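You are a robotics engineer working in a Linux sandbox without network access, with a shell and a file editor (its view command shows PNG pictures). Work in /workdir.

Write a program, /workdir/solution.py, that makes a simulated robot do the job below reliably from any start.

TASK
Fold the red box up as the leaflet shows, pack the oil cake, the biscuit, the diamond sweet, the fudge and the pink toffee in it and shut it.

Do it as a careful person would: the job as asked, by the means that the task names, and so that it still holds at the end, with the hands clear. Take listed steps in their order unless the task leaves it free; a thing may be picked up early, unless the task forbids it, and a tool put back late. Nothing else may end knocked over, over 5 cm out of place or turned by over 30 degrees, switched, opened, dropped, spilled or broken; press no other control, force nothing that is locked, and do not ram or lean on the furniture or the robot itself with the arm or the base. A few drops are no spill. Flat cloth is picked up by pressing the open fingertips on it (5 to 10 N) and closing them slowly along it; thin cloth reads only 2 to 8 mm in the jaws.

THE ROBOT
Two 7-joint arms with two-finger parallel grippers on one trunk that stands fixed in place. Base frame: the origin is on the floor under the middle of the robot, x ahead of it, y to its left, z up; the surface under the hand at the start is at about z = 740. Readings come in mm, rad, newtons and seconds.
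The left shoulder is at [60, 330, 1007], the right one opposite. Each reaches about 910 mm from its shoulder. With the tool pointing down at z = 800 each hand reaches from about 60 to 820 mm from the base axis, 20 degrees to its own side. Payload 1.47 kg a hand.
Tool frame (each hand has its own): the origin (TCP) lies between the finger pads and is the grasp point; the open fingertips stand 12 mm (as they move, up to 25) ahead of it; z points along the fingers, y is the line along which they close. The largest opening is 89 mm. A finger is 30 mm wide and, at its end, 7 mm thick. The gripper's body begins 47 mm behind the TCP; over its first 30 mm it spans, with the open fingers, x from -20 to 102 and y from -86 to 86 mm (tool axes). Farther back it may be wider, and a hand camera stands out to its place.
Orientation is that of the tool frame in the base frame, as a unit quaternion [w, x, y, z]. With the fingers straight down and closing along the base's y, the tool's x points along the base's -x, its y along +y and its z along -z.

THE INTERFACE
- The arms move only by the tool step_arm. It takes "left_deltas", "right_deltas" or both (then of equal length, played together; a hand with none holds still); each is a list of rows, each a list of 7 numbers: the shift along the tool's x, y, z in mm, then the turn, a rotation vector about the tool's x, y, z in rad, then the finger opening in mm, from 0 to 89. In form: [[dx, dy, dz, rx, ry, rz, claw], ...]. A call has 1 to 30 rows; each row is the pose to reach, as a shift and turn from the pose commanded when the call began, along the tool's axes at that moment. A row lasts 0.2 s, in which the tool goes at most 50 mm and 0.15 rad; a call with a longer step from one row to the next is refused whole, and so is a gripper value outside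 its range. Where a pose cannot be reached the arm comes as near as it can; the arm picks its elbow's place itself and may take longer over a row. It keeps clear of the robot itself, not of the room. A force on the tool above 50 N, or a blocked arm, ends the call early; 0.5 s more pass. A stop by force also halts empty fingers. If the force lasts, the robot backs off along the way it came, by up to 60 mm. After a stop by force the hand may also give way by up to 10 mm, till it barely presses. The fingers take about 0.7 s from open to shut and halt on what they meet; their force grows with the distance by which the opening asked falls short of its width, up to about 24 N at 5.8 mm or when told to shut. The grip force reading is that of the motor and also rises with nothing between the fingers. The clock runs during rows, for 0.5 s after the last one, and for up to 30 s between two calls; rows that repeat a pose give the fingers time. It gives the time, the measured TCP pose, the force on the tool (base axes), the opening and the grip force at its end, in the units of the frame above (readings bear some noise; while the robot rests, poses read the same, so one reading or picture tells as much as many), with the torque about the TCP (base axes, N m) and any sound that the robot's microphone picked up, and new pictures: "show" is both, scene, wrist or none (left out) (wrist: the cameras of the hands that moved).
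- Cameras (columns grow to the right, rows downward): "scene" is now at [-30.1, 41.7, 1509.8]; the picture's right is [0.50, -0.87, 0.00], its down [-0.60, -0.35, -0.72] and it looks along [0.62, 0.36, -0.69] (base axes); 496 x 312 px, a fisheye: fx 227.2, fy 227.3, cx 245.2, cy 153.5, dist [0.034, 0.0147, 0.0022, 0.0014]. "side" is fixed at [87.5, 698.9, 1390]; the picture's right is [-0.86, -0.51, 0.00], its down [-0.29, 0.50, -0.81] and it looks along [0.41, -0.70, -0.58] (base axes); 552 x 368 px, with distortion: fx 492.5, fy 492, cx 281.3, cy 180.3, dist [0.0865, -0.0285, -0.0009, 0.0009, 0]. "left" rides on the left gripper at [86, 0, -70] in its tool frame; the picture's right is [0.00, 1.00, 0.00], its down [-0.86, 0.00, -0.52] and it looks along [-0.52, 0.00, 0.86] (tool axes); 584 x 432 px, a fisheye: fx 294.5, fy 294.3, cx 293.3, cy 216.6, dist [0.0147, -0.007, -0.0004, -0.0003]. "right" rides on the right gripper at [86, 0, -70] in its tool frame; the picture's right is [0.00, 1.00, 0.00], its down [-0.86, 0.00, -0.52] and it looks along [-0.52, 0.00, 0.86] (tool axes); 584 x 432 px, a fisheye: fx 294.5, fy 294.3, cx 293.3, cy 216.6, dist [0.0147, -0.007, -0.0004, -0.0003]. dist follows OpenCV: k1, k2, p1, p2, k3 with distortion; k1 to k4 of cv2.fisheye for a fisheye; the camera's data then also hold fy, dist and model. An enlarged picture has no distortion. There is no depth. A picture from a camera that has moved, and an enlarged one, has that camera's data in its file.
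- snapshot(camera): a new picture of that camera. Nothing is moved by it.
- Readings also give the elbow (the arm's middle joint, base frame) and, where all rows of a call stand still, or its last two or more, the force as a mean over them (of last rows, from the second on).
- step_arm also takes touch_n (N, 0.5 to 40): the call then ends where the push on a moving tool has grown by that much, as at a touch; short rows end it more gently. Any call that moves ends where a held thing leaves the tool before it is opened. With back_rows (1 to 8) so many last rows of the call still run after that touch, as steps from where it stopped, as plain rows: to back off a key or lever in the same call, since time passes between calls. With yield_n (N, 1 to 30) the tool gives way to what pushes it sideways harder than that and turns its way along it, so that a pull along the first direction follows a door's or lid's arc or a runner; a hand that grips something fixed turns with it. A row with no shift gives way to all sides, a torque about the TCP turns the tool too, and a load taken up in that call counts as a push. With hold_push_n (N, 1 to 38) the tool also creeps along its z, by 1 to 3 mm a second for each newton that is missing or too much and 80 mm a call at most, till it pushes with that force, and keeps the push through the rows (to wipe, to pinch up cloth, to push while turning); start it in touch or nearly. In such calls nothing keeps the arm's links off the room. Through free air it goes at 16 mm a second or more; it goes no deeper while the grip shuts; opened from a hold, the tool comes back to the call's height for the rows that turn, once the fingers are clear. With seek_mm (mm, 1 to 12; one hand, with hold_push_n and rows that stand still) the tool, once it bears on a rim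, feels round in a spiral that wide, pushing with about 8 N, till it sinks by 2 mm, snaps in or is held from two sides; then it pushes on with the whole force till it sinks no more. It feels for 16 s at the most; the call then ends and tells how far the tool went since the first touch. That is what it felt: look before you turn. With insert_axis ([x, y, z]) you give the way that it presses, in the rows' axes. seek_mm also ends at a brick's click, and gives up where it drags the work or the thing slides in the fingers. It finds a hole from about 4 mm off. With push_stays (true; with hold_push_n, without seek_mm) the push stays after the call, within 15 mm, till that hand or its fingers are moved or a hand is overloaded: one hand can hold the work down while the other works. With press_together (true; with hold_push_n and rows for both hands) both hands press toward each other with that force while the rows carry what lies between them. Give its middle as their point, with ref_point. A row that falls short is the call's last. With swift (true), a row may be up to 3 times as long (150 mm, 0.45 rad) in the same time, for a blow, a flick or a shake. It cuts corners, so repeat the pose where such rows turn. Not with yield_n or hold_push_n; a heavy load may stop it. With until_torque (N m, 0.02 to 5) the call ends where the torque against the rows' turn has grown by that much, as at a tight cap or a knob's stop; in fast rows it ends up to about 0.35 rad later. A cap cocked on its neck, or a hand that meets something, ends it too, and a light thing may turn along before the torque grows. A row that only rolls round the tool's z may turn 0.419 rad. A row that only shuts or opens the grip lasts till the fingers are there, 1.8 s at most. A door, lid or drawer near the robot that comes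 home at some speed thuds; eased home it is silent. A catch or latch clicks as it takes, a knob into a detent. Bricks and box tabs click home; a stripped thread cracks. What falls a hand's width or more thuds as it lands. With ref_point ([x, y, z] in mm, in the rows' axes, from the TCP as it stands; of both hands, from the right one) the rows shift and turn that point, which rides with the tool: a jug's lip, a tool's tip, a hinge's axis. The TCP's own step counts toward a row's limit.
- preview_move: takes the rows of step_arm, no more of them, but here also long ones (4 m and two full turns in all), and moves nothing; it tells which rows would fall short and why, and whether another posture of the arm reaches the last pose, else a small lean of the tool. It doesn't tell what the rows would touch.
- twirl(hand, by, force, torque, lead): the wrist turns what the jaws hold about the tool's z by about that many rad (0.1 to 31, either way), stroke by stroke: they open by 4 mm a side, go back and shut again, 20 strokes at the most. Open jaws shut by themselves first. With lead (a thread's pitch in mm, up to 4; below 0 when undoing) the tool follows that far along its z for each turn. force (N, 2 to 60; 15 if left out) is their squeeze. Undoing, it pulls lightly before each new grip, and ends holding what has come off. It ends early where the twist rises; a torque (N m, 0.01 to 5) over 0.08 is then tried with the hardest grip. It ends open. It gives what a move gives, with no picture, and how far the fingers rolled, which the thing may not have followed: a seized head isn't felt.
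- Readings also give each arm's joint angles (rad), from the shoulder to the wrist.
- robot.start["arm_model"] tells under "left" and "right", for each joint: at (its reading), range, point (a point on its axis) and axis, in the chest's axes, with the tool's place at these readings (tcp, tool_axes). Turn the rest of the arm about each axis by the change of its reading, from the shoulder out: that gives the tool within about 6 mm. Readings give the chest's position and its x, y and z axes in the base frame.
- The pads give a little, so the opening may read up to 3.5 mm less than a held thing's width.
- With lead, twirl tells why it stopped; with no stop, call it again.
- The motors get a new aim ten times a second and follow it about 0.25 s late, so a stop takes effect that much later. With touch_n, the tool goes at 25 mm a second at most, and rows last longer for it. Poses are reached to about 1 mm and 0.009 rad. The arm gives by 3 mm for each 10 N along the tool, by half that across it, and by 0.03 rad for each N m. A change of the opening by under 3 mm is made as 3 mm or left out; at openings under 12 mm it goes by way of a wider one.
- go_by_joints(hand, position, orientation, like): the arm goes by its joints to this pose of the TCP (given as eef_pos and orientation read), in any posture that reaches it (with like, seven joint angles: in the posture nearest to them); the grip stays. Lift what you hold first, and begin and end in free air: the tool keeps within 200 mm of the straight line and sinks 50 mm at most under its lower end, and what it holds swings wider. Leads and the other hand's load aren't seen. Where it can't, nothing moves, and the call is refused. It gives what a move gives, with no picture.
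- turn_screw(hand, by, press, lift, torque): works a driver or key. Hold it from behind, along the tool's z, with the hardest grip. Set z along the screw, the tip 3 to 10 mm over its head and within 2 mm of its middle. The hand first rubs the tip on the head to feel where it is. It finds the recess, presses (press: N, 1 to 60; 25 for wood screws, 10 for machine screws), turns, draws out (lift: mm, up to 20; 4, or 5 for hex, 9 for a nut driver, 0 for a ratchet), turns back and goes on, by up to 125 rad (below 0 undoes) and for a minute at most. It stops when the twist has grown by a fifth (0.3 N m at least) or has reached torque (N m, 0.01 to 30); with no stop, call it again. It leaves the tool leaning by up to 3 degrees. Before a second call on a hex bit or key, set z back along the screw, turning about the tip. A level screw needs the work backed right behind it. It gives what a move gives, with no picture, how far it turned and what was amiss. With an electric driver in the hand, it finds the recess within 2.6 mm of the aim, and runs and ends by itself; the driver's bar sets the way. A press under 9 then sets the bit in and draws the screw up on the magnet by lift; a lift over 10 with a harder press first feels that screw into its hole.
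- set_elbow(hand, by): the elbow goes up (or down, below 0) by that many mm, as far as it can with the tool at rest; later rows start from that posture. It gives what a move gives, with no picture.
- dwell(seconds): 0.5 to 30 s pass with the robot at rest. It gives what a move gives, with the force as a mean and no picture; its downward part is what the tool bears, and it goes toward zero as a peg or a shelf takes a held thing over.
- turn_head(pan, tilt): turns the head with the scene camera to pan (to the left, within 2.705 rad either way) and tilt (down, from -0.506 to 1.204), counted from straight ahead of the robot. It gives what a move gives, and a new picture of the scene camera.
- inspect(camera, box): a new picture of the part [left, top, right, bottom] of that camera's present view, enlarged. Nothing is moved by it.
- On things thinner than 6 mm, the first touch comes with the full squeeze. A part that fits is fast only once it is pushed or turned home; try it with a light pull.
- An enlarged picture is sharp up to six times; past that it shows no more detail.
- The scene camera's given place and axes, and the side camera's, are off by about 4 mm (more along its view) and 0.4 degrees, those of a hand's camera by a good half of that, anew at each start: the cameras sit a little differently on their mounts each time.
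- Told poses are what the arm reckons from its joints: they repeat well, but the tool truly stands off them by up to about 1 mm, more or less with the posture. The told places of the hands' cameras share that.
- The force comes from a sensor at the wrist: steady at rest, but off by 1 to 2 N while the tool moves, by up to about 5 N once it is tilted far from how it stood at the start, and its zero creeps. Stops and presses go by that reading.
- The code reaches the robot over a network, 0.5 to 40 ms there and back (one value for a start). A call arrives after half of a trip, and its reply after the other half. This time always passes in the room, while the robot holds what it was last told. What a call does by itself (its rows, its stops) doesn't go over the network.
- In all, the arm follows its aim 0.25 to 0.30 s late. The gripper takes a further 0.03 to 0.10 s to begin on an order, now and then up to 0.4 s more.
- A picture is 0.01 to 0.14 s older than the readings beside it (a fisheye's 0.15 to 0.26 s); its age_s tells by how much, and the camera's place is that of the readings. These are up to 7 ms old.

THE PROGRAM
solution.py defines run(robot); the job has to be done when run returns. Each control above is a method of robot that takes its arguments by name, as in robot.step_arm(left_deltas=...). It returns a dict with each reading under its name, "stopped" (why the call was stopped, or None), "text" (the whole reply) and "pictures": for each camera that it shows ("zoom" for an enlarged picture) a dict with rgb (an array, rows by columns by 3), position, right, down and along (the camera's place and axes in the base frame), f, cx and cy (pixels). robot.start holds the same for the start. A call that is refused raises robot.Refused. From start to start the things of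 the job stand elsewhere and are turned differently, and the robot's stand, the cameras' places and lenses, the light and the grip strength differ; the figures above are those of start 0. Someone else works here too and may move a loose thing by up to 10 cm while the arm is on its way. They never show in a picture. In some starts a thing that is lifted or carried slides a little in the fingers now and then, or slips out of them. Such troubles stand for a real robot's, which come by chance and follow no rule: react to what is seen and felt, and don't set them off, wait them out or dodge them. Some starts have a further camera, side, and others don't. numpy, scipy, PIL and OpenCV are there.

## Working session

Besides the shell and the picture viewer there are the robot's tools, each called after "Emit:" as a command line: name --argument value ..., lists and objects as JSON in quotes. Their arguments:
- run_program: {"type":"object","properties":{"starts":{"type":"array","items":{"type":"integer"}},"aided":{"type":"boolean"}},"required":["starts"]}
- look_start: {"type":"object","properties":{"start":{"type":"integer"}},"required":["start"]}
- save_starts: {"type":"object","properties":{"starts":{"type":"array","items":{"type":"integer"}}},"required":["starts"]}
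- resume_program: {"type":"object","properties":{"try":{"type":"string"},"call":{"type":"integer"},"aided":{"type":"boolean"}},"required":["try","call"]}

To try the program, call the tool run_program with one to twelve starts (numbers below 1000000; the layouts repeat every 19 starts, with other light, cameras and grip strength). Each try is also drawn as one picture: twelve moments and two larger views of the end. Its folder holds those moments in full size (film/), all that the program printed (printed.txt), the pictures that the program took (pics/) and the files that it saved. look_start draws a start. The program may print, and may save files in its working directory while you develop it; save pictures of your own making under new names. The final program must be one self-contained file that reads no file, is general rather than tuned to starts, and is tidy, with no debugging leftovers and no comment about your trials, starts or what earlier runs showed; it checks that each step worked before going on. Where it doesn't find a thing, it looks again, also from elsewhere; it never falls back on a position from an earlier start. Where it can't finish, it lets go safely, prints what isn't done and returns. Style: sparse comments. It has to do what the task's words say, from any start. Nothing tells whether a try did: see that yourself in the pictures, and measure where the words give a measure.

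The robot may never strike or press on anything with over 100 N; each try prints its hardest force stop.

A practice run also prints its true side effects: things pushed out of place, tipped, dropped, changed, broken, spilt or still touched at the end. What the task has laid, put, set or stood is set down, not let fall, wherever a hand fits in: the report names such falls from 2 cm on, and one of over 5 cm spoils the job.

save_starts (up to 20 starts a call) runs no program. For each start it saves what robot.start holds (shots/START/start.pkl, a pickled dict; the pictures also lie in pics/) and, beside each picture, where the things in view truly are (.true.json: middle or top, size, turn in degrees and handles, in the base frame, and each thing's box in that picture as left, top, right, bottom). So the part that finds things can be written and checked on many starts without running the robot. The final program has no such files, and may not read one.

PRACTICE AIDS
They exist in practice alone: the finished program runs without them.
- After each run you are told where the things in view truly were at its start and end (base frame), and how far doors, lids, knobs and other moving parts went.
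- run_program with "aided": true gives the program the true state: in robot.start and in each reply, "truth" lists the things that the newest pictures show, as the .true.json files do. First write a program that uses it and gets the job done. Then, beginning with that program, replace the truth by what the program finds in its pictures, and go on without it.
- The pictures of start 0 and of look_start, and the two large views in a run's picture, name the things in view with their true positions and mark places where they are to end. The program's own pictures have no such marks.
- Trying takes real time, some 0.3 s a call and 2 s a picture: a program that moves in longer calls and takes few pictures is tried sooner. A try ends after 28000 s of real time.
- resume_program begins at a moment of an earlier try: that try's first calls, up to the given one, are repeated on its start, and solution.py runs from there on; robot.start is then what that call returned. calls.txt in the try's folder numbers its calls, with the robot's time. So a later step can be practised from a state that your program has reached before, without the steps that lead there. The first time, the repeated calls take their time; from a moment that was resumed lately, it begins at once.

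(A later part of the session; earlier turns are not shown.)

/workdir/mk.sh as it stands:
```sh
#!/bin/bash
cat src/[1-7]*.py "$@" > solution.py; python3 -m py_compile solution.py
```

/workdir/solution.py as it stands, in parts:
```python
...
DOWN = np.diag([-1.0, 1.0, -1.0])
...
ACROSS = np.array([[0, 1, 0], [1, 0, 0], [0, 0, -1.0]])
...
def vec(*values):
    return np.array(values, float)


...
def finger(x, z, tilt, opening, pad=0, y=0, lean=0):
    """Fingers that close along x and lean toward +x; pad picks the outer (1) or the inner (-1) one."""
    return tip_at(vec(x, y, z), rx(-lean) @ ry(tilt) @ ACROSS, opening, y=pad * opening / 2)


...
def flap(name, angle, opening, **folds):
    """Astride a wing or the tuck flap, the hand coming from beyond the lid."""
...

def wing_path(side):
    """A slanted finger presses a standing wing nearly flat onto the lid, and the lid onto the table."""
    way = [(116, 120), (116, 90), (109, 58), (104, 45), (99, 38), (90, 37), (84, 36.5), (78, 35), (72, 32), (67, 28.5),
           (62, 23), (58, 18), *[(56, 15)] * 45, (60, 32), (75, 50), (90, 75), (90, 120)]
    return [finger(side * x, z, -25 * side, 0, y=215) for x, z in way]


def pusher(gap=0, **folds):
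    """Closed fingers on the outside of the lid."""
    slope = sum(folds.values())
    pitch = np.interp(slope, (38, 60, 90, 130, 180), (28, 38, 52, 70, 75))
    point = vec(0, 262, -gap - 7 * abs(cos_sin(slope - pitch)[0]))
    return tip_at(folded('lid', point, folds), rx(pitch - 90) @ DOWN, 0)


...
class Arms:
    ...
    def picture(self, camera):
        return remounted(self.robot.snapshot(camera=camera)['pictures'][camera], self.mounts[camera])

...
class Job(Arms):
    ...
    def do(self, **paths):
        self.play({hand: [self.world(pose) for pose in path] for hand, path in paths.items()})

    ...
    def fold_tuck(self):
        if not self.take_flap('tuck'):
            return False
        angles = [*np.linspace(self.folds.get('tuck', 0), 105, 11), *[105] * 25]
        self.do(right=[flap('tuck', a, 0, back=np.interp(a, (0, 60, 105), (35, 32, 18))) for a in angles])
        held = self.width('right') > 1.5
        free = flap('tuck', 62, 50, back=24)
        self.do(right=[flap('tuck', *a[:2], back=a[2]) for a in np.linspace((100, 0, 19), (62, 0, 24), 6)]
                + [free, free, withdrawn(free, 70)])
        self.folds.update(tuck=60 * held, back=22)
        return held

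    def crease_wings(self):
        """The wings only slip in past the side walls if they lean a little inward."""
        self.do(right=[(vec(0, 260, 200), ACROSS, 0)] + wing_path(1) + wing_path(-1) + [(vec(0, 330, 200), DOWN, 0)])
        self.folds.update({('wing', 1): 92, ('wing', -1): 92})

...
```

```bash
cd /workdir; cat dev/r1.py; W=230 ./L 064_start8 | tail -80
```

```text
def run(robot):
    self = Job(robot)
    for hand in SHOULDERS:
        self.aim[hand] = (*self.pose(hand), 89)
    self.place, self.folds = vec(450, -132, 180), {('side', 1): 90, ('ear', 1, 1): 82, ('ear', 1, -1): 82, ('side', -1): 90, ('ear', -1, 1): 82, ('ear', -1, -1): 82, 'front': 90, 'top': 90, 'inner': 90, ('wing', 1): 72, ('wing', -1): 72, 'back': 32}
    self.mounts['left'] = np.array([2.032, 0.21, 2.67, -0.028, -0.14, 0.192])
    self.aim['left'] = self.world(wall(12, 0))
    self.fold_tuck()
    self.picture('left')
    self.crease_wings()
    self.raise_lid()
    self.release_wall()
    self.look({'back': range(0, 71, 10)}, ['back'])
    self.shut()
    self.robot.dwell(seconds=20)
    self.picture('left')
[1] 430.9 take_flap<fold_tuck  |r F=[-0.7  0.3 -0.2] w=88.9 IW=92 FW=90 WT=89 RFE=90 LFE=90 RS=90 LS=89 RBE=86
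[2] 433.2 take_flap<fold_tuck  |r F=[-0.3  0.1 -0.3] w=2.9
[3] 438.0 fold_tuck<g  |r F=[-0.  -2.4 -0.8] w=3.3 LF=104 LLW=76 RLW=71
[4] 442.7 fold_tuck<g  |r F=[ 0.1 -2.5 -0.8] w=3.3
[5] 445.5 fold_tuck<g  |r F=[-0.3  0.3 -0.3] w=49.9 LF=60
   == fold_tuck () -> True [ 450. -132.  180.]   
[6]  picture<run snapshot
[7] 451.5 crease_wings<run  |r F=[2.2 1.3 3. ] w=0.0 RLW=135
[8] 457.3 crease_wings<run  |r F=[1.6 0.3 3.4] w=0.0 RLW=144
[9] 463.1 crease_wings<run  |r F=[-0.6  0.4 -0.1] w=0.0 RLW=85
[10] 468.8 crease_wings<run  |r F=[1.4 0.1 4.6] w=0.0 LLW=155
[11] 474.6 crease_wings<run  |r F=[1.1 0.  4.2] w=0.0
[12] 480.4 crease_wings<run  |r F=[-0.   0.2  0.1] w=0.0 LBE=83
[13] 482.6 raise_lid<g  |r F=[-0.9 -0.  -0.2] w=0.0
[14] 484.5 tip_tray<raise_lid  |l F=[-0.2  0.3  0.3] w=9.2 ERRrot=[ 9. -4. -1.] |r F=[-0.5 -0.  -0.3] w=0.0 <red box [451.0, -124.0, 777.0] 180.0 24>
[15] 485.9 raise_lid<g  |r F=[-0.6  0.1 -0.1] w=0.0 LLW=92
[16] 487.7 tip_tray<raise_lid  |l F=[-0.4 -0.2  0.4] w=9.2 |r F=[-0.3  0.3 -0.4] w=0.0 <red box [452.0, -132.0, 743.0] -180.0 0> L=4
[17] 493.3 raise_lid<g  |r F=[-0.5  1.  -0. ] w=0.0 L=13
[18] 495.2 raise_lid<g  |r F=[-0.7 -0.  -0.3] w=0.0 L=0
[19] 496.2 raise_lid<g  |r F=[-0.6 -0.5 -0.5] w=0.0
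   == raise_lid () -> None [ 450. -132.  180.]   
[20] 498.0 release_wall<run  |l F=[0.1 0.2 0.3] w=30.4
[21] 500.6 overview<look  |r F=[-0.   0.5  0.6] w=88.9
[22] 502.7 fly<view  |l F=[-0.   0.5  0.5] w=88.9 BW=39
[23]  picture<view snapshot
   == look  -> None [ 451.2 -131.3  180. ] err=[-0.2  0.3  0. ] {'back': 41} [0.73]
[24] 506.5 fly<shut  |l F=[-0.3  0.4  0.5] w=0.0
[25] 509.3 shut<g  |l F=[-0.2  0.5  0.7] w=0.0 |r F=[-0.7  0.4 -0.2] w=0.0
[26] 510.9 touch<shut  |l F=[-0.1  0.   0.9] w=0.0
[27] 511.9 shut<g  |l F=[ 1.8 -0.   7. ] w=0.0 |r F=[-0.8  0.2  0. ] w=0.0
[28] 518.2 push_lid<shut  |r F=[-0.5  0.8 -0.1] w=0.0 L=4
[29] 524.4 push_lid<shut  |r F=[-0.8  1.6  0.5] w=0.0 L=33
[30] 526.6 push_lid<shut  |r F=[0.  2.4 2.4] w=0.0 L=40
[31] 529.3 shut<g  |r F=[-0.5  0.4  0. ] w=0.0
[32] 530.7 shut<g  |l F=[-0.2  0.3  0.3] w=0.0 ERR=[1.4 1.9 3. ]
[33] 533.1 overview<look  |r F=[-0.6  0.5  0.5] w=88.9
[34] 536.6 fly<view  |l F=[-0.2  0.7  0.4] w=88.9 ERR=[0.3 1.9 3.2] L=15
[35]  picture<view snapshot
   == look  -> None [ 453.5 -128.9  179.8] err=[-0.5 -2.1 -0.2] {'back': 42, 'lid': 12} [0.87]
   == shut () -> False [ 453.5 -128.9  179.8]   
[36] 557.4 run dwell
[37]  picture<run snapshot
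real 186
```

View /workdir/runs/064_start8/film.png

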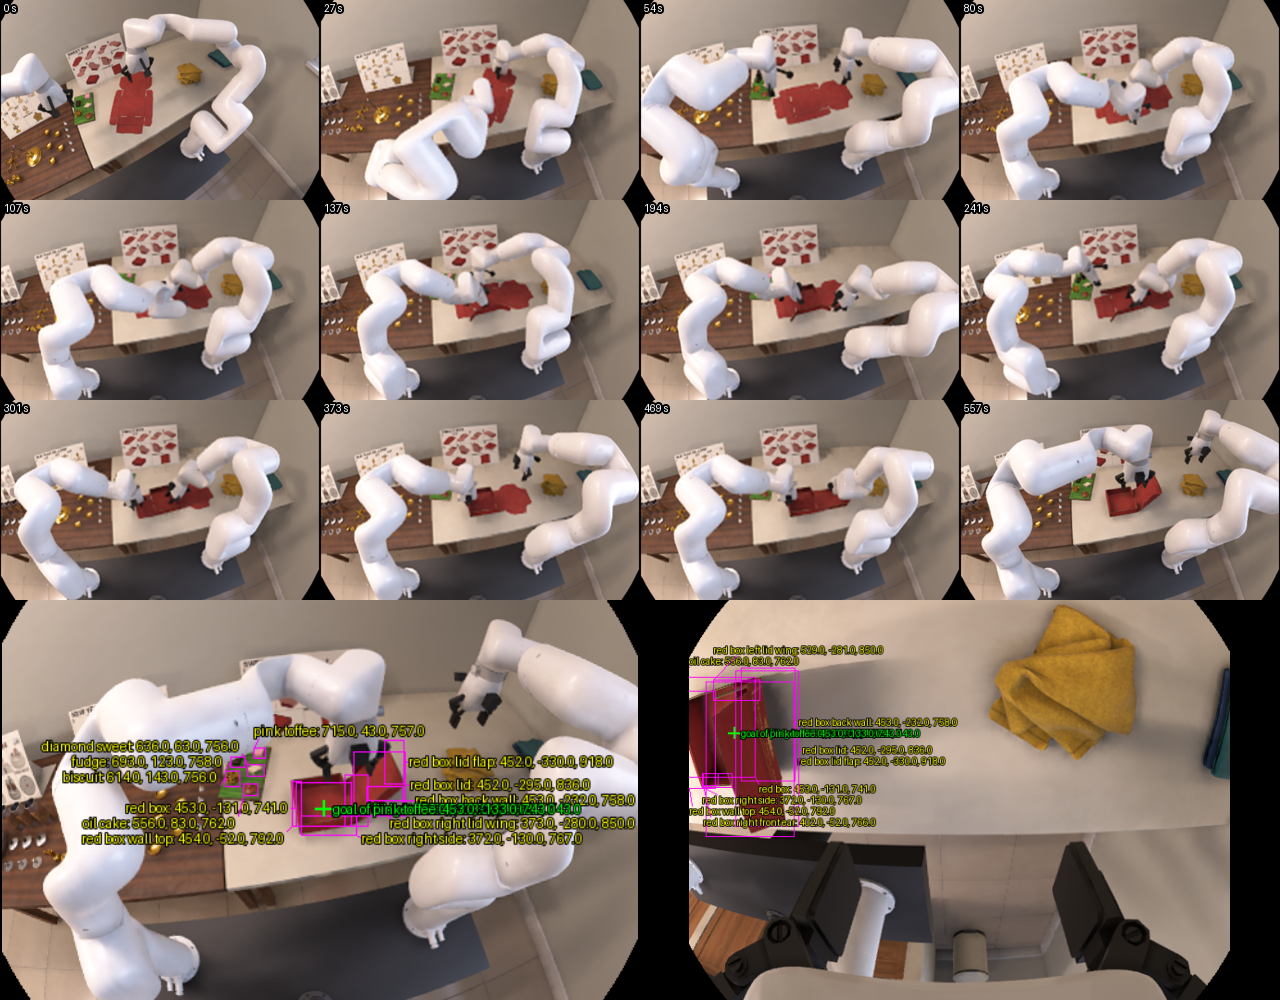

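```bash
cd /workdir; cat src/5_arms.py src/7_run.py dev/spy.py; cat L
```

```text
# ---------------------------------------------------------------- the robot

class Arms:
    """Plays paths of poses in the base frame, and keeps track of what each hand was last told."""

    def __init__(self, robot):
        self.robot, self.reply = robot, robot.start
        self.aim = {hand: (*self.pose(hand), 89) for hand in SHOULDERS}
        self.mounts = {camera: np.zeros(6) for camera in ('scene', 'left', 'right')}

    def pose(self, hand):
        w, x, y, z = self.reply[hand + '_orientation']
        return vec(*self.reply[hand + '_eef_pos']), Rotation.from_quat([x, y, z, w]).as_matrix()

    def sync(self, hand):
        self.aim[hand] = (self.pose(hand)[0], *self.aim[hand][1:])

    def fingertip(self, hand, x=0):
        position, rot = self.pose(hand)
        return position + rot @ vec(x, 0, reach(self.aim[hand][2]))

    def force(self, hand):
        return vec(*self.reply.get(hand + '_mean force', self.reply[hand + '_force']))

    def width(self, hand):
        return self.reply[hand + '_gripper_width']

    def is_twisted(self, hand):
        joints = np.degrees(self.reply[hand + '_joint angles'])
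        return max(abs(joints[0]), abs(joints[2])) > 140 or abs(joints[4]) > 80

    def picture(self, camera):
        return remounted(self.robot.snapshot(camera=camera)['pictures'][camera], self.mounts[camera])

    def rows(self, paths, stride):
        rows, last = [], self.aim
        for i in range(max(map(len, paths.values()))):
            goal = {hand: path[min(i, len(path) - 1)] for hand, path in paths.items()}
            count = 1 + int(max(max(np.linalg.norm(pose[0] - last[hand][0]) / stride,
                                    Rotation.from_matrix(last[hand][1].T @ pose[1]).magnitude() / 0.14)
                                for hand, pose in goal.items()))
            rows += [{hand: between(last[hand], goal[hand], (k + 1) / count) for hand in goal} for k in range(count)]
            last = goal
        return rows

    def delta(self, hand, pose):
        position, rot, _ = self.aim[hand]
        return np.r_[rot.T @ (pose[0] - position), Rotation.from_matrix(rot.T @ pose[1]).as_rotvec(), pose[2]].tolist()

    def play(self, paths, stride=45, **options):
        """Runs through the paths; tells whether a touch that was asked for ended them."""
        rows = self.rows(paths, stride)
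        while rows:
            size = -(-len(rows) // -(-len(rows) // 30))
            deltas = {hand + '_deltas': [self.delta(hand, row[hand]) for row in rows[:size]] for hand in paths}
            self.reply = self.robot.step_arm(**deltas, **options)
            stop = self.reply['stopped'] or ''
            short = re.search(r'out of reach.*?row (\d+).*?short by ([\d.]+) mm', self.reply['text'])
            if not stop and not short:
                self.aim.update(rows[size - 1])
                rows = rows[size:]
                continue
            number = re.search(r'in row (\d+)', stop) or short
            rows = rows[int(number.group(1)) - 1 if number else size - 1:]
            for hand in paths:
                self.aim[hand] = (*self.pose(hand), rows[0][hand][2])
            if 'as much as was asked' in stop:
                return True
            if stop and 'left the tool' not in stop or short and float(short.group(2)) > 20:
                raise Stopped(f"a move was stopped ({stop or 'out of reach'})")
            rows = self.rows({hand: [row[hand] for row in rows[bool(short):]] for hand in paths}, stride)
        return False

    def touch(self, hand, pose, force, stride=3):
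        """Feels its way toward the pose; tells whether it met something."""
        start = self.aim[hand]
        if not self.play({hand: [pose]}, stride, touch_n=force):
            return False
        way = pose[0] - start[0]
        self.aim[hand] = between(start, pose, (self.pose(hand)[0] - start[0]) @ way / (way @ way))
        return True

    def fly(self, pose):
        """Moves the left hand, rolling it the way round that its wrist allows."""
        start = self.aim['left']
        azimuth = np.mean([wrap(bearing(rot[:, 0]), 345) for rot in (start[1], pose[1])])
        middle = np.r_[(start[0] + pose[0])[:2] / 2, max(start[0][2], pose[0][2])]
        self.play({'left': [(middle, rz(azimuth) @ FACING, pose[2]), pose, pose, pose]})

    def swing(self, hand, pose):
        """Goes through free air by the joints, to a posture with the elbow up and the roll untangled."""
        position, rot, _ = pose
        sign = 1 if hand == 'right' else -1
        heading = bearing(position - WRIST * rot[:, 2] - SHOULDERS[hand])
        like = np.radians([sign * heading, 20, 0, 110, 0, 75, sign * wrap(heading - bearing(rot[:, 0]))])
        x, y, z, w = Rotation.from_matrix(rot).as_quat().tolist()
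        self.reply = self.robot.go_by_joints(hand=hand, position=position.tolist(), orientation=[w, x, y, z], like=like.tolist())
        if self.reply['stopped']:
            self.aim[hand] = (*self.pose(hand), self.aim[hand][2])
            raise Stopped(f"a move was stopped ({self.reply['stopped']})")
        self.aim[hand] = (position, rot, self.aim[hand][2])


def run(robot):
    job = Job(robot)
    steps = [('fold the tray', job.fold_tray),
             ('fold the lid', lambda: job.attempt("fold the lid's flaps", job.fold_lid)),
             ('find the sweets', job.find_sweets),
             *[(f'pack the {name}', lambda name=name: job.pack(name)) for name in SWEETS],
             ('shut the box', lambda: job.attempt('shut the lid', job.shut))]
    try:
        while steps:
            steps[0][1]()
            steps.pop(0)
    except (Unfinished, robot.Refused) as trouble:
        job.let_go()
        print(f'Gave up: {trouble}. Not done: ' + ', '.join(what for what, _ in steps))


# ======== practice harness (not part of the program)
import sys as _sys, pickle as _pk, traceback as _tb, time as _tm
np.set_printoptions(suppress=True, linewidth=200, precision=1)
_log = open('log.txt', 'w')
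def note(*a): _log.write(' '.join(str(x) for x in a) + '\n'); _log.flush()
_pics = []
def _short(n): return ''.join(w[0] for w in n.split()[2:]).upper()
class Spy:
    def __init__(s, robot):
        s.robot, s.start, s.n, s.T, s.job, s.last = robot, robot.start, 0, {}, None, {}
        s.Refused = robot.Refused
        for t in robot.start.get('truth') or []: s.T[t['name']] = t
    def __getattr__(s, name):
        def call(**k):
            s.n += 1; f = _sys._getframe(1); where = []
            while f:
                if f.f_code.co_name not in ('play', 'do', 'call', '<genexpr>', '<listcomp>', 'attempt', '__enter__', '__exit__', 'feel') and 'self' in f.f_locals and isinstance(f.f_locals['self'], Arms):
                    where.append(f.f_code.co_name); s.job = f.f_locals['self']
                f = f.f_back
            try: r = getattr(s.robot, name)(**k)
            except Exception as e: note(f'[{s.n}] REFUSED', name, where, e); raise
            seen = r.get('truth') or []
            for t in seen: s.T[t['name']] = t
            out = f"[{s.n}] {r.get('time', '')} {'<'.join(where[:2])} {name if name != 'step_arm' else ''}"
            if name == 'snapshot':
                _pics.append(dict(n=s.n, cam=k['camera'], where=where, pic=r['pictures'][k['camera']], truth={t['name']: t for t in seen}, all=dict(s.T), place=np.array(s.job.place), folds=dict(s.job.folds), mounts=dict(s.job.mounts)))
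            for h in ('left', 'right'):
                if h + '_deltas' in k or k.get('hand') == h:
                    F = np.array(r.get(h + '_mean force', r[h + '_force'])); q = np.degrees(r[h + '_joint angles']).round().astype(int)
                    out += f" |{h[0]} F={(F @ rz(s.job.place[2])).round(1)} w={r[h + '_gripper_width']}"
                    if r[h + '_grasp_force'] > 1 and r[h + '_gripper_width'] > 12: out += f" gf={r[h + '_grasp_force']}"
                    if h + '_deltas' in k and not r['stopped'] and 'hold_push_n' not in k:
                        p, R, _ = s.job.aim[h]; e = np.array(r[h + '_eef_pos']) - p - R @ k[h + '_deltas'][-1][:3]
                        if np.linalg.norm(e) > 2 + np.linalg.norm(F) * .8: out += f' ERR={e.round(1)}'
                        w_, x_, y_, z_ = r[h + '_orientation']; er = Rotation.from_matrix(Rotation.from_quat([x_, y_, z_, w_]).as_matrix() @ (R @ spin(np.degrees(k[h + '_deltas'][-1][3:6]))).T).as_rotvec() * 1000
                        if np.linalg.norm(er) > 10 and np.linalg.norm(F) < 1.5: out += f' ERRrot={er.round()}'
                    if name != 'step_arm' or abs(q[0]) > 160 or abs(q[2]) > 160 or abs(q[4]) > 100 or abs(q[6]) > 168 or q[3] > 170: out += f' q={q}'
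            if r.get('heard'): out += f" HEARD {r['heard']}"
            if r.get('stopped') and 'as much as was asked' not in r['stopped']: out += ' left-tool' if 'left the tool' in r['stopped'] else ' STOP ' + r['stopped'][:160]
            odd = [l for l in r['text'].split('\n') if l and not re.match(r'stops so far|(left|right)_|(left|right) joints allow|time|chest|head|stopped|heard|truth|pictures|age', l)]
            if odd and name == 'step_arm': out += ' ODD ' + ' / '.join(odd)[:260]
            for t in seen:
                if 'now' in t and abs(t['now'] - s.last.get(t['name'], 0)) > 2.5: out += f" {_short(t['name'])}={t['now']:.0f}"; s.last[t['name']] = t['now']
                elif 'centre' in t and 'now' not in t and np.linalg.norm(np.subtract(t['centre'], s.last.setdefault(t['name'], t['centre']))) > 6 and t['name'] not in ('cotton wick', 'oil cup'):
                    out += f" <{t['name']} {t['centre']} {t.get('yaw')} {t.get('tilt')}>"; s.last[t['name']] = t['centre']
            note(out)
            return r
        return call
def _watch(cls, name):
    f = getattr(cls, name)
    def g(self, *a, **k):
        r = f(self, *a, **k); r_ = np.round(r, 1) if isinstance(r, tuple) else r; b = self.robot.T.get('red box'); e = ''
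        if b and name in ('look', 'calibrate'): e = f"err={np.r_[(self.place[:2] - b['centre'][:2]) @ rz(b['yaw'])[:2, :2], wrap(self.place[2] - b['yaw'])]}"
        note('   ==', name, a if name != 'look' else '', '->', r_, self.place, e, {(n if isinstance(n, str) else n[0] + str(n[1:])).replace(' ', ''): round(float(v)) for n, v in self.folds.items() if name == 'look' and a and n in [*(a[0] or ()), *(a[1] if len(a) > 1 else ())]} or '', _share[-1:] if name in ('look', 'calibrate') else '')
        return r
    setattr(cls, name, g)
_share = []; _fit = fit_card
def fit_card(*a, **k):
    r = _fit(*a, **k); _share.append(round(float(r[-1]), 2)); return r
for _n in ('look', 'calibrate', 'arrange', 'bite', 'fold_side', 'fold_ear', 'roll_front', 'lock_tabs', 'fold_wing', 'fold_tuck', 'lift_front', 'raise_lid', 'pick', 'put', 'pack', 'shut', 'grip_wall', 'spot', 'fold_lid', 'let_go'):
    if hasattr(Job, _n): _watch(Job, _n)
_find = find_sweet
def find_sweet(pic, sweet, near, base):
    p, s = _find(pic, sweet, near, base); n = [k for k, v in SWEETS.items() if v is sweet][0]; t = _spy[0].T.get(n)
    note('      see', n, p, round(s, 2), '' if not t else f"err={p[:2] - t['centre'][:2]} {wrap(p[2] - t['yaw'] + 33.2 * (n == 'diamond sweet'), 0, sweet.period) * (sweet.period > 45):.0f}")
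    return p, s
_spy = []
_run = run
def run(robot):
    t0 = _tm.time()
    _spy.append(Spy(robot))
    try: _run(_spy[0])
    except Exception: note(_tb.format_exc())
    finally:
        note('real', round(_tm.time() - t0))
        if _pics and _pics[0]['truth']: _pk.dump(_pics, open('data.pkl', 'wb'))
#!/bin/bash
# ./L run pattern : print matching log lines
d=runs/$1; [ -d $d ] && f=$d/log.txt || f=$(ls runs/$1*/log.txt)
cat $f | grep -E "${2:-.}" | cut -c1-${W:-200}
```

```bash
cd /workdir; ls runs | tail -12; ls runs/063_start8 | head -20; for r in 060 061 062 063; do for d in runs/${r}_*; do echo $d; grep -E "crease_wings|fold_tuck|LLW|RLW" $d/log.txt | cut -c1-170 | head -16; done; done
```

```text
058_start7
059_start2
059_start3
059_start5
059_start6
059_start8
059_start9
060_start8
061_start2
062_start8
063_start2
064_start8
runs/060_start8
[2] 454.6 run  |r F=[-0.2  0.7  0.2] w=0.0 RLW=73
[3] 455.6 run  |r F=[0.7 1.3 0.6] w=0.0 RLW=90
[4] 456.6 run  |r F=[1.1 0.3 1. ] w=0.0 RLW=107
[5] 457.6 run  |r F=[ 1.5 -0.1  2.4] w=0.0 RLW=125
[6] 458.9 run  |r F=[ 1.2 -0.3  2.8] w=0.0 RLW=154
[9] 469.1 run  |r F=[ 0.   0.  -0.3] w=0.0 RLW=92
[10] 471.5 run  |r F=[-0.2  0.6  0.3] w=0.0 LLW=76
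[11] 472.4 run  |r F=[-1.3  0.7  1.9] w=0.0 LLW=83
[12] 473.4 run  |r F=[-0.7 -0.2  6.8] w=0.0 LLW=98
[13] 474.4 run  |r F=[ 3.6  0.  11.1] w=0.0 LLW=118
[14] 475.8 run  |r F=[-0.6 -0.3  3.9] w=0.0 LLW=156
[17] 485.9 run  |r F=[-0.3  0.5  0.3] w=0.0 LLW=94
runs/061_start2
runs/062_start8
[2] 455.0 run  |r F=[0.6 0.4 0.2] w=0.0 RLW=81
[3] 456.0 run  |r F=[1.5 1.  0.1] w=0.0 RLW=100
[4] 457.0 run  |r F=[1.4 1.3 0.8] w=0.0 RLW=115
[5] 458.4 run  |r F=[1.1 0.5 3.5] w=0.0 RLW=153
[8] 468.7 run  |r F=[-0.3  0.4  0. ] w=0.0 RLW=91
[9] 471.5 run  |r F=[-0.2  0.3  1. ] w=0.0 LLW=74
[10] 472.4 run  |r F=[-1.6  1.   5.5] w=0.0 LLW=89
[11] 473.4 run  |r F=[1.1 1.3 9.4] w=0.0 LLW=109
[12] 474.8 run  |r F=[-0.7 -0.5  4. ] w=0.0 LLW=156
[15] 485.1 run  |r F=[-0.2  0.6  0.3] w=0.0 LLW=93
runs/063_start2ls: cannot access 'runs/063_start8': No such file or directory
```

```bash
cd /workdir; grep -n -A14 "def fold_tuck" runs/063_start8/*.py | cut -c1-200 | head -40
```

```text
grep: runs/063_start8/*.py: No such file or directory
```

```bash
cd /workdir; python3 - <<'E'
import sys; sys.path.insert(0,'dev'); from sub import *
cut('4','def wing_path','def pusher','''def wing_path(side):
    """A slanted finger tips a standing wing over, and its end presses the wing's edge down toward the lid."""
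    way = [(116, 120, 25), (116, 90, 25), (109, 58, 25), (104, 45, 25), (99, 38, 25), (90, 37, 25), (84, 36.5, 25),
           (78, 35, 25), (72, 32, 22), (66, 29, 18), (58, 25, 12), (50, 22, 6), (43, 20, 2), *[(38, 18, 0)] * 45,
           (46, 28, 0), (60, 45, 10), (80, 75, 20), (90, 120, 25)]
    return [finger(side * x, z, -tilt * side, 0, y=215) for x, z, tilt in way]


''')
sub('6',"back=np.interp(a, (0, 60, 105), (35, 32, 18)))","back=np.interp(a, (0, 60, 105), (35, 25, 5)))")
sub('6',"free = flap('tuck', 62, 50, back=24)","free = flap('tuck', 62, 50, back=15)")
sub('6',"np.linspace((100, 0, 19), (62, 0, 24), 6)","np.linspace((100, 0, 6), (62, 0, 15), 6)")
sub('6',"self.folds.update(tuck=60 * held, back=22)","self.folds.update(tuck=60 * held, back=13)")
E
python3 - <<'E'
s=open('/workdir/dev/r1.py').read()
s=s.replace("    self.crease_wings()\n","""    self.do(right=[(vec(0, 260, 200), ACROSS, 0)])
    for side in (1, -1):
        p = wing_path(side)
        for a, b in ((0, 5), (5, 8), (8, 11), (11, 15), (15, 99)):
            self.do(right=p[a:b])
            if b == 15: self.picture('left')
    self.do(right=[(vec(0, 330, 200), DOWN, 0)])
    self.folds.update({('wing', 1): 92, ('wing', -1): 92})
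""")
open('/workdir/dev/r2.py','w').write(s)
E
./mk.sh dev/r2.py dev/spy.py; python3 -c "import ast;ast.parse(open('solution.py').read())"
```

```text
(no output)
```

Emit:
resume_program --try "059_start8" --call 202 --aided true

```text
start 8: the program ran to its end; ended at 577 s after 52 calls; force stops 0; side effects: none; picture: runs/065_start8/film.png
truly, at the start (base frame, mm): red box middle [477.0, -192.0, 741.0], turned -124.0 degrees; oil cake middle [556.0, 83.0, 762.0], turned -104.0 degrees; red box inside top [479.0, -193.0, 743.0], turned -124.0 degrees; biscuit middle [614.0, 143.0, 756.0], turned -104.0 degrees; diamond sweet middle [636.0, 63.0, 756.0], turned -96.0 degrees; fudge middle [693.0, 123.0, 758.0], turned -20.0 degrees; pink toffee middle [715.0, 43.0, 757.0], turned -111.0 degrees; red box right side middle [417.0, -280.0, 741.0], turned to -0.0 degrees (shut 90.0, open 0.0); red box right back ear middle [505.0, -340.0, 741.0], turned to 0.0 degrees (shut 90.0, open 0.0); red box right front ear middle [329.0, -220.0, 741.0], turned to -0.0 degrees (shut 90.0, open 0.0); red box front wall middle [389.0, -132.0, 741.0], turned to -0.0 degrees (shut 90.0, open 0.0); red box back wall middle [566.0, -252.0, 741.0], turned to -0.0 degrees (shut 90.0, open 0.0); cotton wick middle [445.0, 252.0, 757.0], turned 90.0 degrees; cotton wick middle [395.0, 252.0, 757.0], turned 90.0 degrees; cotton wick middle [495.0, 252.0, 757.0], turned 90.0 degrees; red box wall top middle [366.0, -116.0, 741.0], turned to -0.0 degrees (shut 90.0, open 0.0)
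truly, at the end (base frame, mm): red box middle [453.0, -153.0, 741.0], turned -180.0 degrees; oil cake middle [556.0, 83.0, 762.0], turned -104.0 degrees; red box inside top [453.0, -154.0, 743.0], turned -180.0 degrees; biscuit middle [614.0, 143.0, 756.0], turned -104.0 degrees; diamond sweet middle [636.0, 63.0, 756.0], turned -96.0 degrees; fudge middle [693.0, 123.0, 758.0], turned -20.0 degrees; pink toffee middle [715.0, 43.0, 757.0], turned -111.0 degrees; red box lid flap middle [453.0, -249.0, 946.0], turned to 40.1 degrees (shut 90.0, open 0.0); red box right lid wing middle [375.0, -247.0, 857.0], turned to 86.8 degrees (shut 90.0, open 0.0); red box lid middle [453.0, -266.0, 854.0], turned to 45.6 degrees (shut 90.0, open 0.0); red box left lid wing middle [530.0, -246.0, 857.0], turned to 90.3 degrees (shut 90.0, open 0.0); red box right side middle [371.0, -153.0, 767.0], turned to 90.3 degrees (shut 90.0, open 0.0); red box right back ear middle [400.0, -233.0, 766.0], turned to 87.1 degrees (shut 90.0, open 0.0); red box wall top middle [452.0, -74.0, 792.0], turned to 87.1 degrees (shut 90.0, open 0.0); red box inner wall middle [452.0, -78.0, 767.0], turned to 92.1 degrees (shut 90.0, open 0.0); red box back wall middle [453.0, -252.0, 760.0], turned to 46.5 degrees (shut 90.0, open 0.0)
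truly, parts that move: red box right side turns from 90 (shut) to 0 (open) degrees: -0 at the start, -0 to 90.3 on the way, 90.3 at the end; red box right back ear turns from 90 (shut) to 0 (open) degrees: 0 at the start, 0 to 87.1 on the way, 87.1 at the end; red box right front ear turns from 90 (shut) to 0 (open) degrees: -0 at the start, -0 to -0 on the way, -0 at the end; red box front wall turns from 90 (shut) to 0 (open) degrees: -0 at the start, -0 to 90.4 on the way, 89.4 at the end; red box back wall turns from 90 (shut) to 0 (open) degrees: -0 at the start, -0 to 46.5 on the way, 46.5 at the end; red box wall top turns from 90 (shut) to 0 (open) degrees: -0 at the start, -0 to 88.7 on the way, 87.1 at the end; red box inner wall turns from 90 (shut) to 0 (open) degrees: 91.9 at the start, 91.9 to 92.2 on the way, 92.1 at the end; red box left front ear turns from 90 (shut) to 0 (open) degrees: 89.6 at the start, 89.6 to 89.9 on the way, 89.6 at the end
```

```bash
cd /workdir; W=200 ./L 065_start8 | tail -80
```

```text
[1] 430.9 take_flap<fold_tuck  |r F=[-0.6  0.2 -0.3] w=88.9 IW=92 FW=90 WT=89 LFE=90 RS=90 LS=89 RBE=86 LBE=84
[2] 433.2 take_flap<fold_tuck  |r F=[-0.4  0.3 -0.4] w=2.9 RLW=71
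[3] 438.0 fold_tuck<g  |r F=[-0.1 -2.7  0.1] w=3.3 LF=104 LLW=76
[4] 442.5 fold_tuck<g  |r F=[-0.1 -2.9 -0. ] w=2.9
[5] 445.3 fold_tuck<g  |r F=[-0.2  0.1  0.2] w=49.9 LF=60
   == fold_tuck () -> True [ 450. -132.  180.]   
[6]  picture<run snapshot
[7] 448.3 run  |r F=[-0.4  0.5  0. ] w=0.0
[8] 450.5 run  |r F=[0.5 0.6 0.2] w=0.0 RLW=81
[9] 451.6 run  |r F=[1.4 1.1 0.6] w=0.0 RLW=106
[10] 452.8 run  |r F=[2.4 1.  0.3] w=0.0 RLW=126
[11] 454.2 run  |r F=[3.2 0.5 1.8] w=0.0 RLW=146
[12]  picture<run snapshot
[13] 459.8 run  |r F=[3.1 0.6 1.8] w=0.0
[14] 465.2 run  |r F=[-0.4  0.6 -0.2] w=0.0 ERRrot=[ -3. -10.   6.] RLW=87
[15] 468.0 run  |r F=[-0.1  0.5  0.2] w=0.0
[16] 469.1 run  |r F=[-0.6  0.6  6. ] w=0.0 LLW=98
[17] 470.3 run  |r F=[-1.7 -0.1  2.8] w=0.0 LLW=133
[18] 471.7 run  |r F=[-2.1  0.4  2. ] w=0.0 LLW=152
[19]  picture<run snapshot
[20] 477.3 run  |r F=[-2.2  0.   1.6] w=0.0
[21] 482.7 run  |r F=[-0.   0.3  0.7] w=0.0 LLW=90
[22] 485.7 run  |r F=[-0.5  0.4  0. ] w=0.0
[23] 487.9 raise_lid<g  |r F=[-0.8  0.1  0. ] w=0.0
[24] 489.8 tip_tray<raise_lid  |l F=[-0.1 -0.   0.7] w=9.2 |r F=[-0.7 -0.1 -0.4] w=0.0 <red box [451.0, -124.0, 777.0] 180.0 25>
[25] 491.2 raise_lid<g  |r F=[-0.1  0.2 -0.6] w=0.0
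[26] 493.1 tip_tray<raise_lid  |l F=[-0.5 -0.3  0.6] w=9.2 |r F=[-0.4  0.2 -0.3] w=0.0 <red box [451.0, -131.0, 742.0] -180.0 0> L=4
[27] 498.7 raise_lid<g  |r F=[-0.5  0.8  0. ] w=0.0 L=13
[28] 500.8 raise_lid<g  |r F=[-0.3 -0.  -0.3] w=0.0 L=0
[29] 501.8 raise_lid<g  |r F=[-0.9  0.1 -0.3] w=0.0
   == raise_lid () -> None [ 450. -132.  180.]   
[30] 503.9 release_wall<run  |l F=[-0.3  0.2  0.5] w=30.4
[31] 506.5 overview<look  |r F=[-0.3  0.2  0. ] w=88.9 BW=39
[32] 508.6 fly<view  |l F=[-0.2  0.4  0.5] w=88.9
[33]  picture<view snapshot
   == look  -> None [ 451.8 -131.1  180.3] err=[0.2 0.1 0.3] {'back': 40} [0.74]
[34] 512.4 fly<shut  |l F=[-0.3  0.4  0.5] w=0.0
[35] 515.2 shut<g  |l F=[0.1 0.5 0.7] w=0.0 |r F=[-0.8  0.5  0. ] w=0.0
[36] 516.8 touch<shut  |l F=[-0.2  0.3  0.9] w=0.0
[37] 517.8 shut<g  |l F=[ 1.8 -0.8  7. ] w=0.0 |r F=[-0.6  0.6  0.1] w=0.0
[38] 524.1 push_lid<shut  |r F=[-0.7  0.7 -0.1] w=0.0 L=4
[39] 530.3 push_lid<shut  |r F=[-1.1  1.8  0.3] w=0.0 L=32
[40] 533.9 push_lid<shut  |r F=[-0.1  1.   0.8] w=0.0 L=60
[41] 537.9 tuck_in<shut  |l F=[-0.1 -0.1  1.1] w=0.0 <red box [452.0, -149.0, 741.0] 180.0 0> LF=71 L=64
[42] 540.2 push_lid<tuck_in  |l F=[0.  0.4 0.6] w=0.0 |r F=[-0.5  0.2  1.3] w=0.0 LF=64 L=76
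[43] 542.4 push_lid<tuck_in  |r F=[-0.1  0.1  1.1] w=0.0 LF=60 L=80
[44] 543.5 tuck_in<shut  |l F=[-0.3  0.5  0.5] w=0.0
[45] 545.9 push_lid<tuck_in  |r F=[0.1 1.2 3.7] w=0.0 LF=17 L=87
[46] 548.9 shut<g  |r F=[-0.1  0.3  0.4] w=0.0 LF=40 L=84
[47] 550.2 shut<g  |l F=[0.3 0.6 0.8] w=0.0 L=47
[48] 552.8 overview<look  |r F=[-0.3  0.6  0.4] w=88.9 ERR=[-1.8 -1.6 -1.4]
[49] 556.4 fly<view  |l F=[-0.2  0.6  0.4] w=88.9 BW=46
[50]  picture<view snapshot
   == look  -> None [ 452.7 -150.9  180.3] err=[ 0.3 -2.1  0.3] {'back': 43, 'lid': 53} [0.84]
   == shut () -> False [ 452.7 -150.9  180.3]   
[51] 577.1 run dwell
[52]  picture<run snapshot
real 331
```

```bash
cd /workdir; ls -d runs/040* runs/041* runs/042*; for d in runs/040_*; do echo $d; ls $d | head; tail -25 $d/log.txt | cut -c1-220; done; echo; tail -22 runs/062_start8/log.txt | cut -c1-200
```

```text
runs/040_start14
runs/041_start14
runs/042_start100
runs/042_start101
runs/042_start102
runs/042_start103
runs/042_start104
runs/042_start105
runs/040_start14
calls.txt
film
film.png
log.txt
pics
printed.txt
solution.py
[6] t=347.0 down 80 | l e=[1.5 1.7 2.5] F=[0.2 3.  4. ] w=0.0 | r e=[ 0.2 -0.1  1.1] F=[-0.5 -1.8  2.5] w=0.0
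      box [531.0, -114.0, 741.0] 170.0 0 FW=90 IW=93 LFE=90 LLW=88 L=79 LF=108 RLW=88 RS=89 WT=86
[ -0.2 -46.6  77.5]
      box [531.0, -114.0, 741.0] 170.0 0 FW=90 IW=93 LFE=90 LLW=88 L=79 LF=108 RLW=88 RS=89 WT=86
[8] t=348.2 ramp out (3) | l e=[0.3 0.4 0.5] F=[0.5 0.3 0.3] w=0.0 | r e=[0.1 0.3 0.2] F=[-0.3 -0.3  1. ] w=0.0
      box [531.0, -114.0, 741.0] 170.0 0 FW=89 IW=93 LFE=90 LLW=88 L=79 LF=97 RLW=88 RS=89 WT=86
[9] t=349.4 down 86 | l e=[0.3 0.4 0.4] F=[0.5 0.7 0.2] w=0.0 | r e=[0.4 0.4 0.7] F=[0.2 0.1 1.2] w=0.0
      box [531.0, -114.0, 741.0] 170.0 0 FW=89 IW=93 LFE=90 LLW=88 L=85 LF=94 RLW=88 RS=89 WT=86
[ -0.4 -49.1  64.2]
[10] t=350.8 down 93 | l e=[0.2 0.3 0.5] F=[0.3 0.7 0.4] w=0.0 | r e=[ 0.3 -0.3  1.1] F=[-0.1 -0.1  2.4] w=0.0
      box [531.0, -114.0, 741.0] 170.0 0 FW=89 IW=93 LFE=90 LLW=88 L=92 LF=89 RLW=88 RS=89 WT=86
[ -0.4 -48.9  49.5]
      box [531.0, -114.0, 741.0] 170.0 0 FW=89 IW=93 LFE=90 LLW=88 L=92 LF=89 RLW=88 RS=89 WT=86
[12] t=352.1 down 96 | l e=[0.1 0.4 0.5] F=[0.4 0.9 0.4] w=0.0 | r e=[ 0.4 -0.2  0. ] F=[-0.5 -0.3  2.9] w=0.0
      box [531.0, -114.0, 741.0] 170.0 0 FW=89 IW=93 LFE=90 LLW=88 L=92 LF=88 RLW=88 RS=90 WT=86
[ -0.4 -49.   48.1]
[13] t=353.1 off (2) | l e=[0.2 0.3 0.5] F=[0.5 0.6 0.2] w=0.0 | r e=[-0.4 -0.3 -1. ] F=[-0.3 -0.1  0. ] w=0.0
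      box [531.0, -114.0, 741.0] 170.0 0 FW=89 IW=93 LFE=90 LLW=88 L=92 LF=88 RLW=88 RS=90 WT=86
      box [531.0, -114.0, 741.0] 170.0 0 FW=89 IW=93 LFE=90 LLW=88 L=92 LF=88 RLW=88 RS=90 WT=86
[15] t=355.1 off (6) | l e=[0.  0.7 0.4] F=[ 0.6  0.4 -0.4] w=0.0 | r e=[ 0.6  0.5 -0.4] F=[-0.2 -0.1  0.1] w=0.0
      box [531.0, -114.0, 741.0] 170.0 0 FW=89 IW=93 LFE=90 LLW=88 L=92 LF=88 RLW=88 WT=86
      box [531.0, -114.0, 741.0] 170.0 0 FW=89 IW=93 LFE=90 LLW=88 L=92 LF=88 RLW=88 WT=86
      box [531.0, -114.0, 741.0] 170.0 0 FW=89 IW=93 LFE=90 LLW=88 L=92 LF=88 RLW=88 WT=86
      box [531.0, -114.0, 741.0] 170.0 0 FW=89 IW=93 LFE=90 LLW=88 L=92 LF=88 RLW=88 WT=86
      box [531.0, -114.0, 741.0] 170.0 0 FW=89 IW=93 LFE=90 LLW=88 L=92 LF=88 RLW=88 WT=86

   == look  -> None [ 451.3 -130.   180.2] err=[-0.3 -1.   0.2] {'back': 41} [0.88]
[28] 514.2 fly<shut  |l F=[-0.4  0.4  0.5] w=0.0
[29] 517.0 shut<g  |l F=[0.2 0.4 0.6] w=0.0 |r F=[-0.3  0.6  0.2] w=0.0
[30] 518.6 touch<shut  |l F=[-0.2  0.4  0.6] w=0.0
[31] 519.6 shut<g  |l F=[1.  0.1 6.4] w=0.0 |r F=[-0.7  0.6 -0.3] w=0.0
[32] 525.6 push_lid<shut  |r F=[-0.4  0.6  0.1] w=0.0 L=4
[33] 531.4 push_lid<shut  |r F=[-0.8  1.4  0.6] w=0.0 L=27
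[34] 537.1 push_lid<shut  |r F=[-0.7  0.8  1. ] w=0.0 L=66
[35] 538.3 shut<g  |l F=[ 0.2 -0.8 -1.1] w=0.0 LF=91
[36] 540.5 push_lid<shut  |r F=[-1.   1.7  2.1] w=0.0 LF=107 L=79
[37] 541.6 shut<g  |l F=[-0.2  0.7  0.3] w=0.0 LF=96
[38] 543.8 push_lid<shut  |r F=[0.6 1.1 3.5] w=0.0 LF=88 L=92
[39] 546.6 shut<g  |r F=[-0.1  0.7  0.4] w=0.0 L=48
[40] 548.0 shut<g  |l F=[0.  0.7 0. ] w=0.0
[41] 550.5 overview<look  |r F=[-0.5  0.5  0.2] w=88.9
[42] 554.1 fly<view  |l F=[-0.2  0.6  0.4] w=88.9 BW=49
[43]  picture<view snapshot
   == look  -> None [ 453.5 -131.   179.9] err=[-0.5 -2.  -0.1] {'back': 50, 'lid': 46} [0.96]
   == shut () -> False [ 453.5 -131.   179.9]   
[44] 574.9 run dwell
[45]  picture<run snapshot
real 231
```

```bash
cd /workdir; ls dev start0 start0/pics shots 2>/dev/null | head -120; ls *.md *.txt 2>/dev/null
```

```text
dev:
e1.py
e10.py
e11.py
e12.py
e13.py
e14.py
e15.py
e16.py
e17.py
e18.py
e19.py
e2.py
e20.py
e21.py
e22.py
e23.py
e3.py
e4.py
e5.py
e6.py
e7.py
e8.py
e8b.py
e9.py
job.py
lay.py
lib.py
mock.py
moves.py
off.py
pic.py
r1.py
r2.py
spy.py
st.py
state.py
sub.py
sw.py
sw1.py
sw2.py
sw3.py
sw4.py
sw5.py
sw6.py
sw7.py
t1.py
t2.py
t3.py

shots:
0
1
10
11
12
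13
14
15
16
17
18
2
3
4
5
6
7
8
9

start0:
pics

start0/pics:
000_left.json
000_left.png
000_right.json
000_right.png
000_scene.json
000_scene.png
000_side.json
000_side.png
```

```bash
cd /workdir; ls v | head -50; grep -l "inspect" runs/*/solution.py | head; head -30 runs/040_start14/log.txt | cut -c1-200; cat runs/040_start14/calls.txt | tail -30 | cut -c1-150
```

```text
a.png
all_left.png
all_right.png
all_scene.png
all_side.png
b.png
runs/002_start0/solution.py
runs/003_start0/solution.py
runs/004_start1/solution.py
runs/005_start1/solution.py
runs/006_start1/solution.py
runs/007_start1/solution.py
runs/008_start1/solution.py
runs/009_start1/solution.py
runs/010_start1/solution.py
runs/011_start1/solution.py
      box [531.0, -113.0, 741.0] 170.0 0 FW=89 IW=93 LFE=90 LLW=82 LS=89 L=12 LF=84 RLW=83 WT=86
[ -0.4 -78.8  53.2]
[4] t=341.6 ramp (2) | l e=[ 0.6 -0.4  3.9] F=[0.  0.5 4.9] w=0.0 | r e=[0.  0.2 0.1] F=[ 0.1 -0.2  0.2] w=0.0
      box [531.0, -114.0, 741.0] 170.0 0 FW=89 IW=93 LFE=90 LLW=82 LS=89 L=12 LF=84 RLW=83 WT=86
[5] t=345.4 push (16) | l e=[1.5 1.8 2.5] F=[-0.3  3.1  4.1] w=0.0 | r e=[0.6 0.4 0.6] F=[ 0.7 -1.   1.9] w=0.0
      box [531.0, -114.0, 741.0] 170.0 0 FW=90 IW=93 LFE=90 LLW=87 L=69 LF=102 RLW=87 RS=89 WT=86
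[6] t=347.0 down 80 | l e=[1.5 1.7 2.5] F=[0.2 3.  4. ] w=0.0 | r e=[ 0.2 -0.1  1.1] F=[-0.5 -1.8  2.5] w=0.0
      box [531.0, -114.0, 741.0] 170.0 0 FW=90 IW=93 LFE=90 LLW=88 L=79 LF=108 RLW=88 RS=89 WT=86
[ -0.2 -46.6  77.5]
      box [531.0, -114.0, 741.0] 170.0 0 FW=90 IW=93 LFE=90 LLW=88 L=79 LF=108 RLW=88 RS=89 WT=86
[8] t=348.2 ramp out (3) | l e=[0.3 0.4 0.5] F=[0.5 0.3 0.3] w=0.0 | r e=[0.1 0.3 0.2] F=[-0.3 -0.3  1. ] w=0.0
      box [531.0, -114.0, 741.0] 170.0 0 FW=89 IW=93 LFE=90 LLW=88 L=79 LF=97 RLW=88 RS=89 WT=86
[9] t=349.4 down 86 | l e=[0.3 0.4 0.4] F=[0.5 0.7 0.2] w=0.0 | r e=[0.4 0.4 0.7] F=[0.2 0.1 1.2] w=0.0
      box [531.0, -114.0, 741.0] 170.0 0 FW=89 IW=93 LFE=90 LLW=88 L=85 LF=94 RLW=88 RS=89 WT=86
[ -0.4 -49.1  64.2]
[10] t=350.8 down 93 | l e=[0.2 0.3 0.5] F=[0.3 0.7 0.4] w=0.0 | r e=[ 0.3 -0.3  1.1] F=[-0.1 -0.1  2.4] w=0.0
      box [531.0, -114.0, 741.0] 170.0 0 FW=89 IW=93 LFE=90 LLW=88 L=92 LF=89 RLW=88 RS=89 WT=86
[ -0.4 -48.9  49.5]
      box [531.0, -114.0, 741.0] 170.0 0 FW=89 IW=93 LFE=90 LLW=88 L=92 LF=89 RLW=88 RS=89 WT=86
[12] t=352.1 down 96 | l e=[0.1 0.4 0.5] F=[0.4 0.9 0.4] w=0.0 | r e=[ 0.4 -0.2  0. ] F=[-0.5 -0.3  2.9] w=0.0
      box [531.0, -114.0, 741.0] 170.0 0 FW=89 IW=93 LFE=90 LLW=88 L=92 LF=88 RLW=88 RS=90 WT=86
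[ -0.4 -49.   48.1]
[13] t=353.1 off (2) | l e=[0.2 0.3 0.5] F=[0.5 0.6 0.2] w=0.0 | r e=[-0.4 -0.3 -1. ] F=[-0.3 -0.1  0. ] w=0.0
      box [531.0, -114.0, 741.0] 170.0 0 FW=89 IW=93 LFE=90 LLW=88 L=92 LF=88 RLW=88 RS=90 WT=86
      box [531.0, -114.0, 741.0] 170.0 0 FW=89 IW=93 LFE=90 LLW=88 L=92 LF=88 RLW=88 RS=90 WT=86
[15] t=355.1 off (6) | l e=[0.  0.7 0.4] F=[ 0.6  0.4 -0.4] w=0.0 | r e=[ 0.6  0.5 -0.4] F=[-0.2 -0.1  0.1] w=0.0
      box [531.0, -114.0, 741.0] 170.0 0 FW=89 IW=93 LFE=90 LLW=88 L=92 LF=88 RLW=88 WT=86
      box [531.0, -114.0, 741.0] 170.0 0 FW=89 IW=93 LFE=90 LLW=88 L=92 LF=88 RLW=88 WT=86
      box [531.0, -114.0, 741.0] 170.0 0 FW=89 IW=93 LFE=90 LLW=88 L=92 LF=88 RLW=88 WT=86
      box [531.0, -114.0, 741.0] 170.0 0 FW=89 IW=93 LFE=90 LLW=88 L=92 LF=88 RLW=88 WT=86
147 323.4 s step_arm
148 326.0 s step_arm
149 331.6 s step_arm
150 331.7 s snapshot
151 333.7 s step_arm
152 333.7 s snapshot
153 333.7 s snapshot
154 333.8 s snapshot
155 338.3 s step_arm
156 338.3 s snapshot
157 338.4 s snapshot
158 339.2 s step_arm
159 340.6 s step_arm
160 341.6 s step_arm
161 345.4 s step_arm
162 347.0 s step_arm
163 347.0 s snapshot
164 348.2 s step_arm
165 349.4 s step_arm
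166 350.8 s step_arm
167 350.8 s snapshot
168 352.1 s step_arm
169 353.1 s step_arm
170 353.1 s snapshot
171 355.1 s step_arm
172 355.1 s snapshot
173 365.6 s dwell
174 365.7 s snapshot
175 365.7 s snapshot
176 365.8 s snapshot
```

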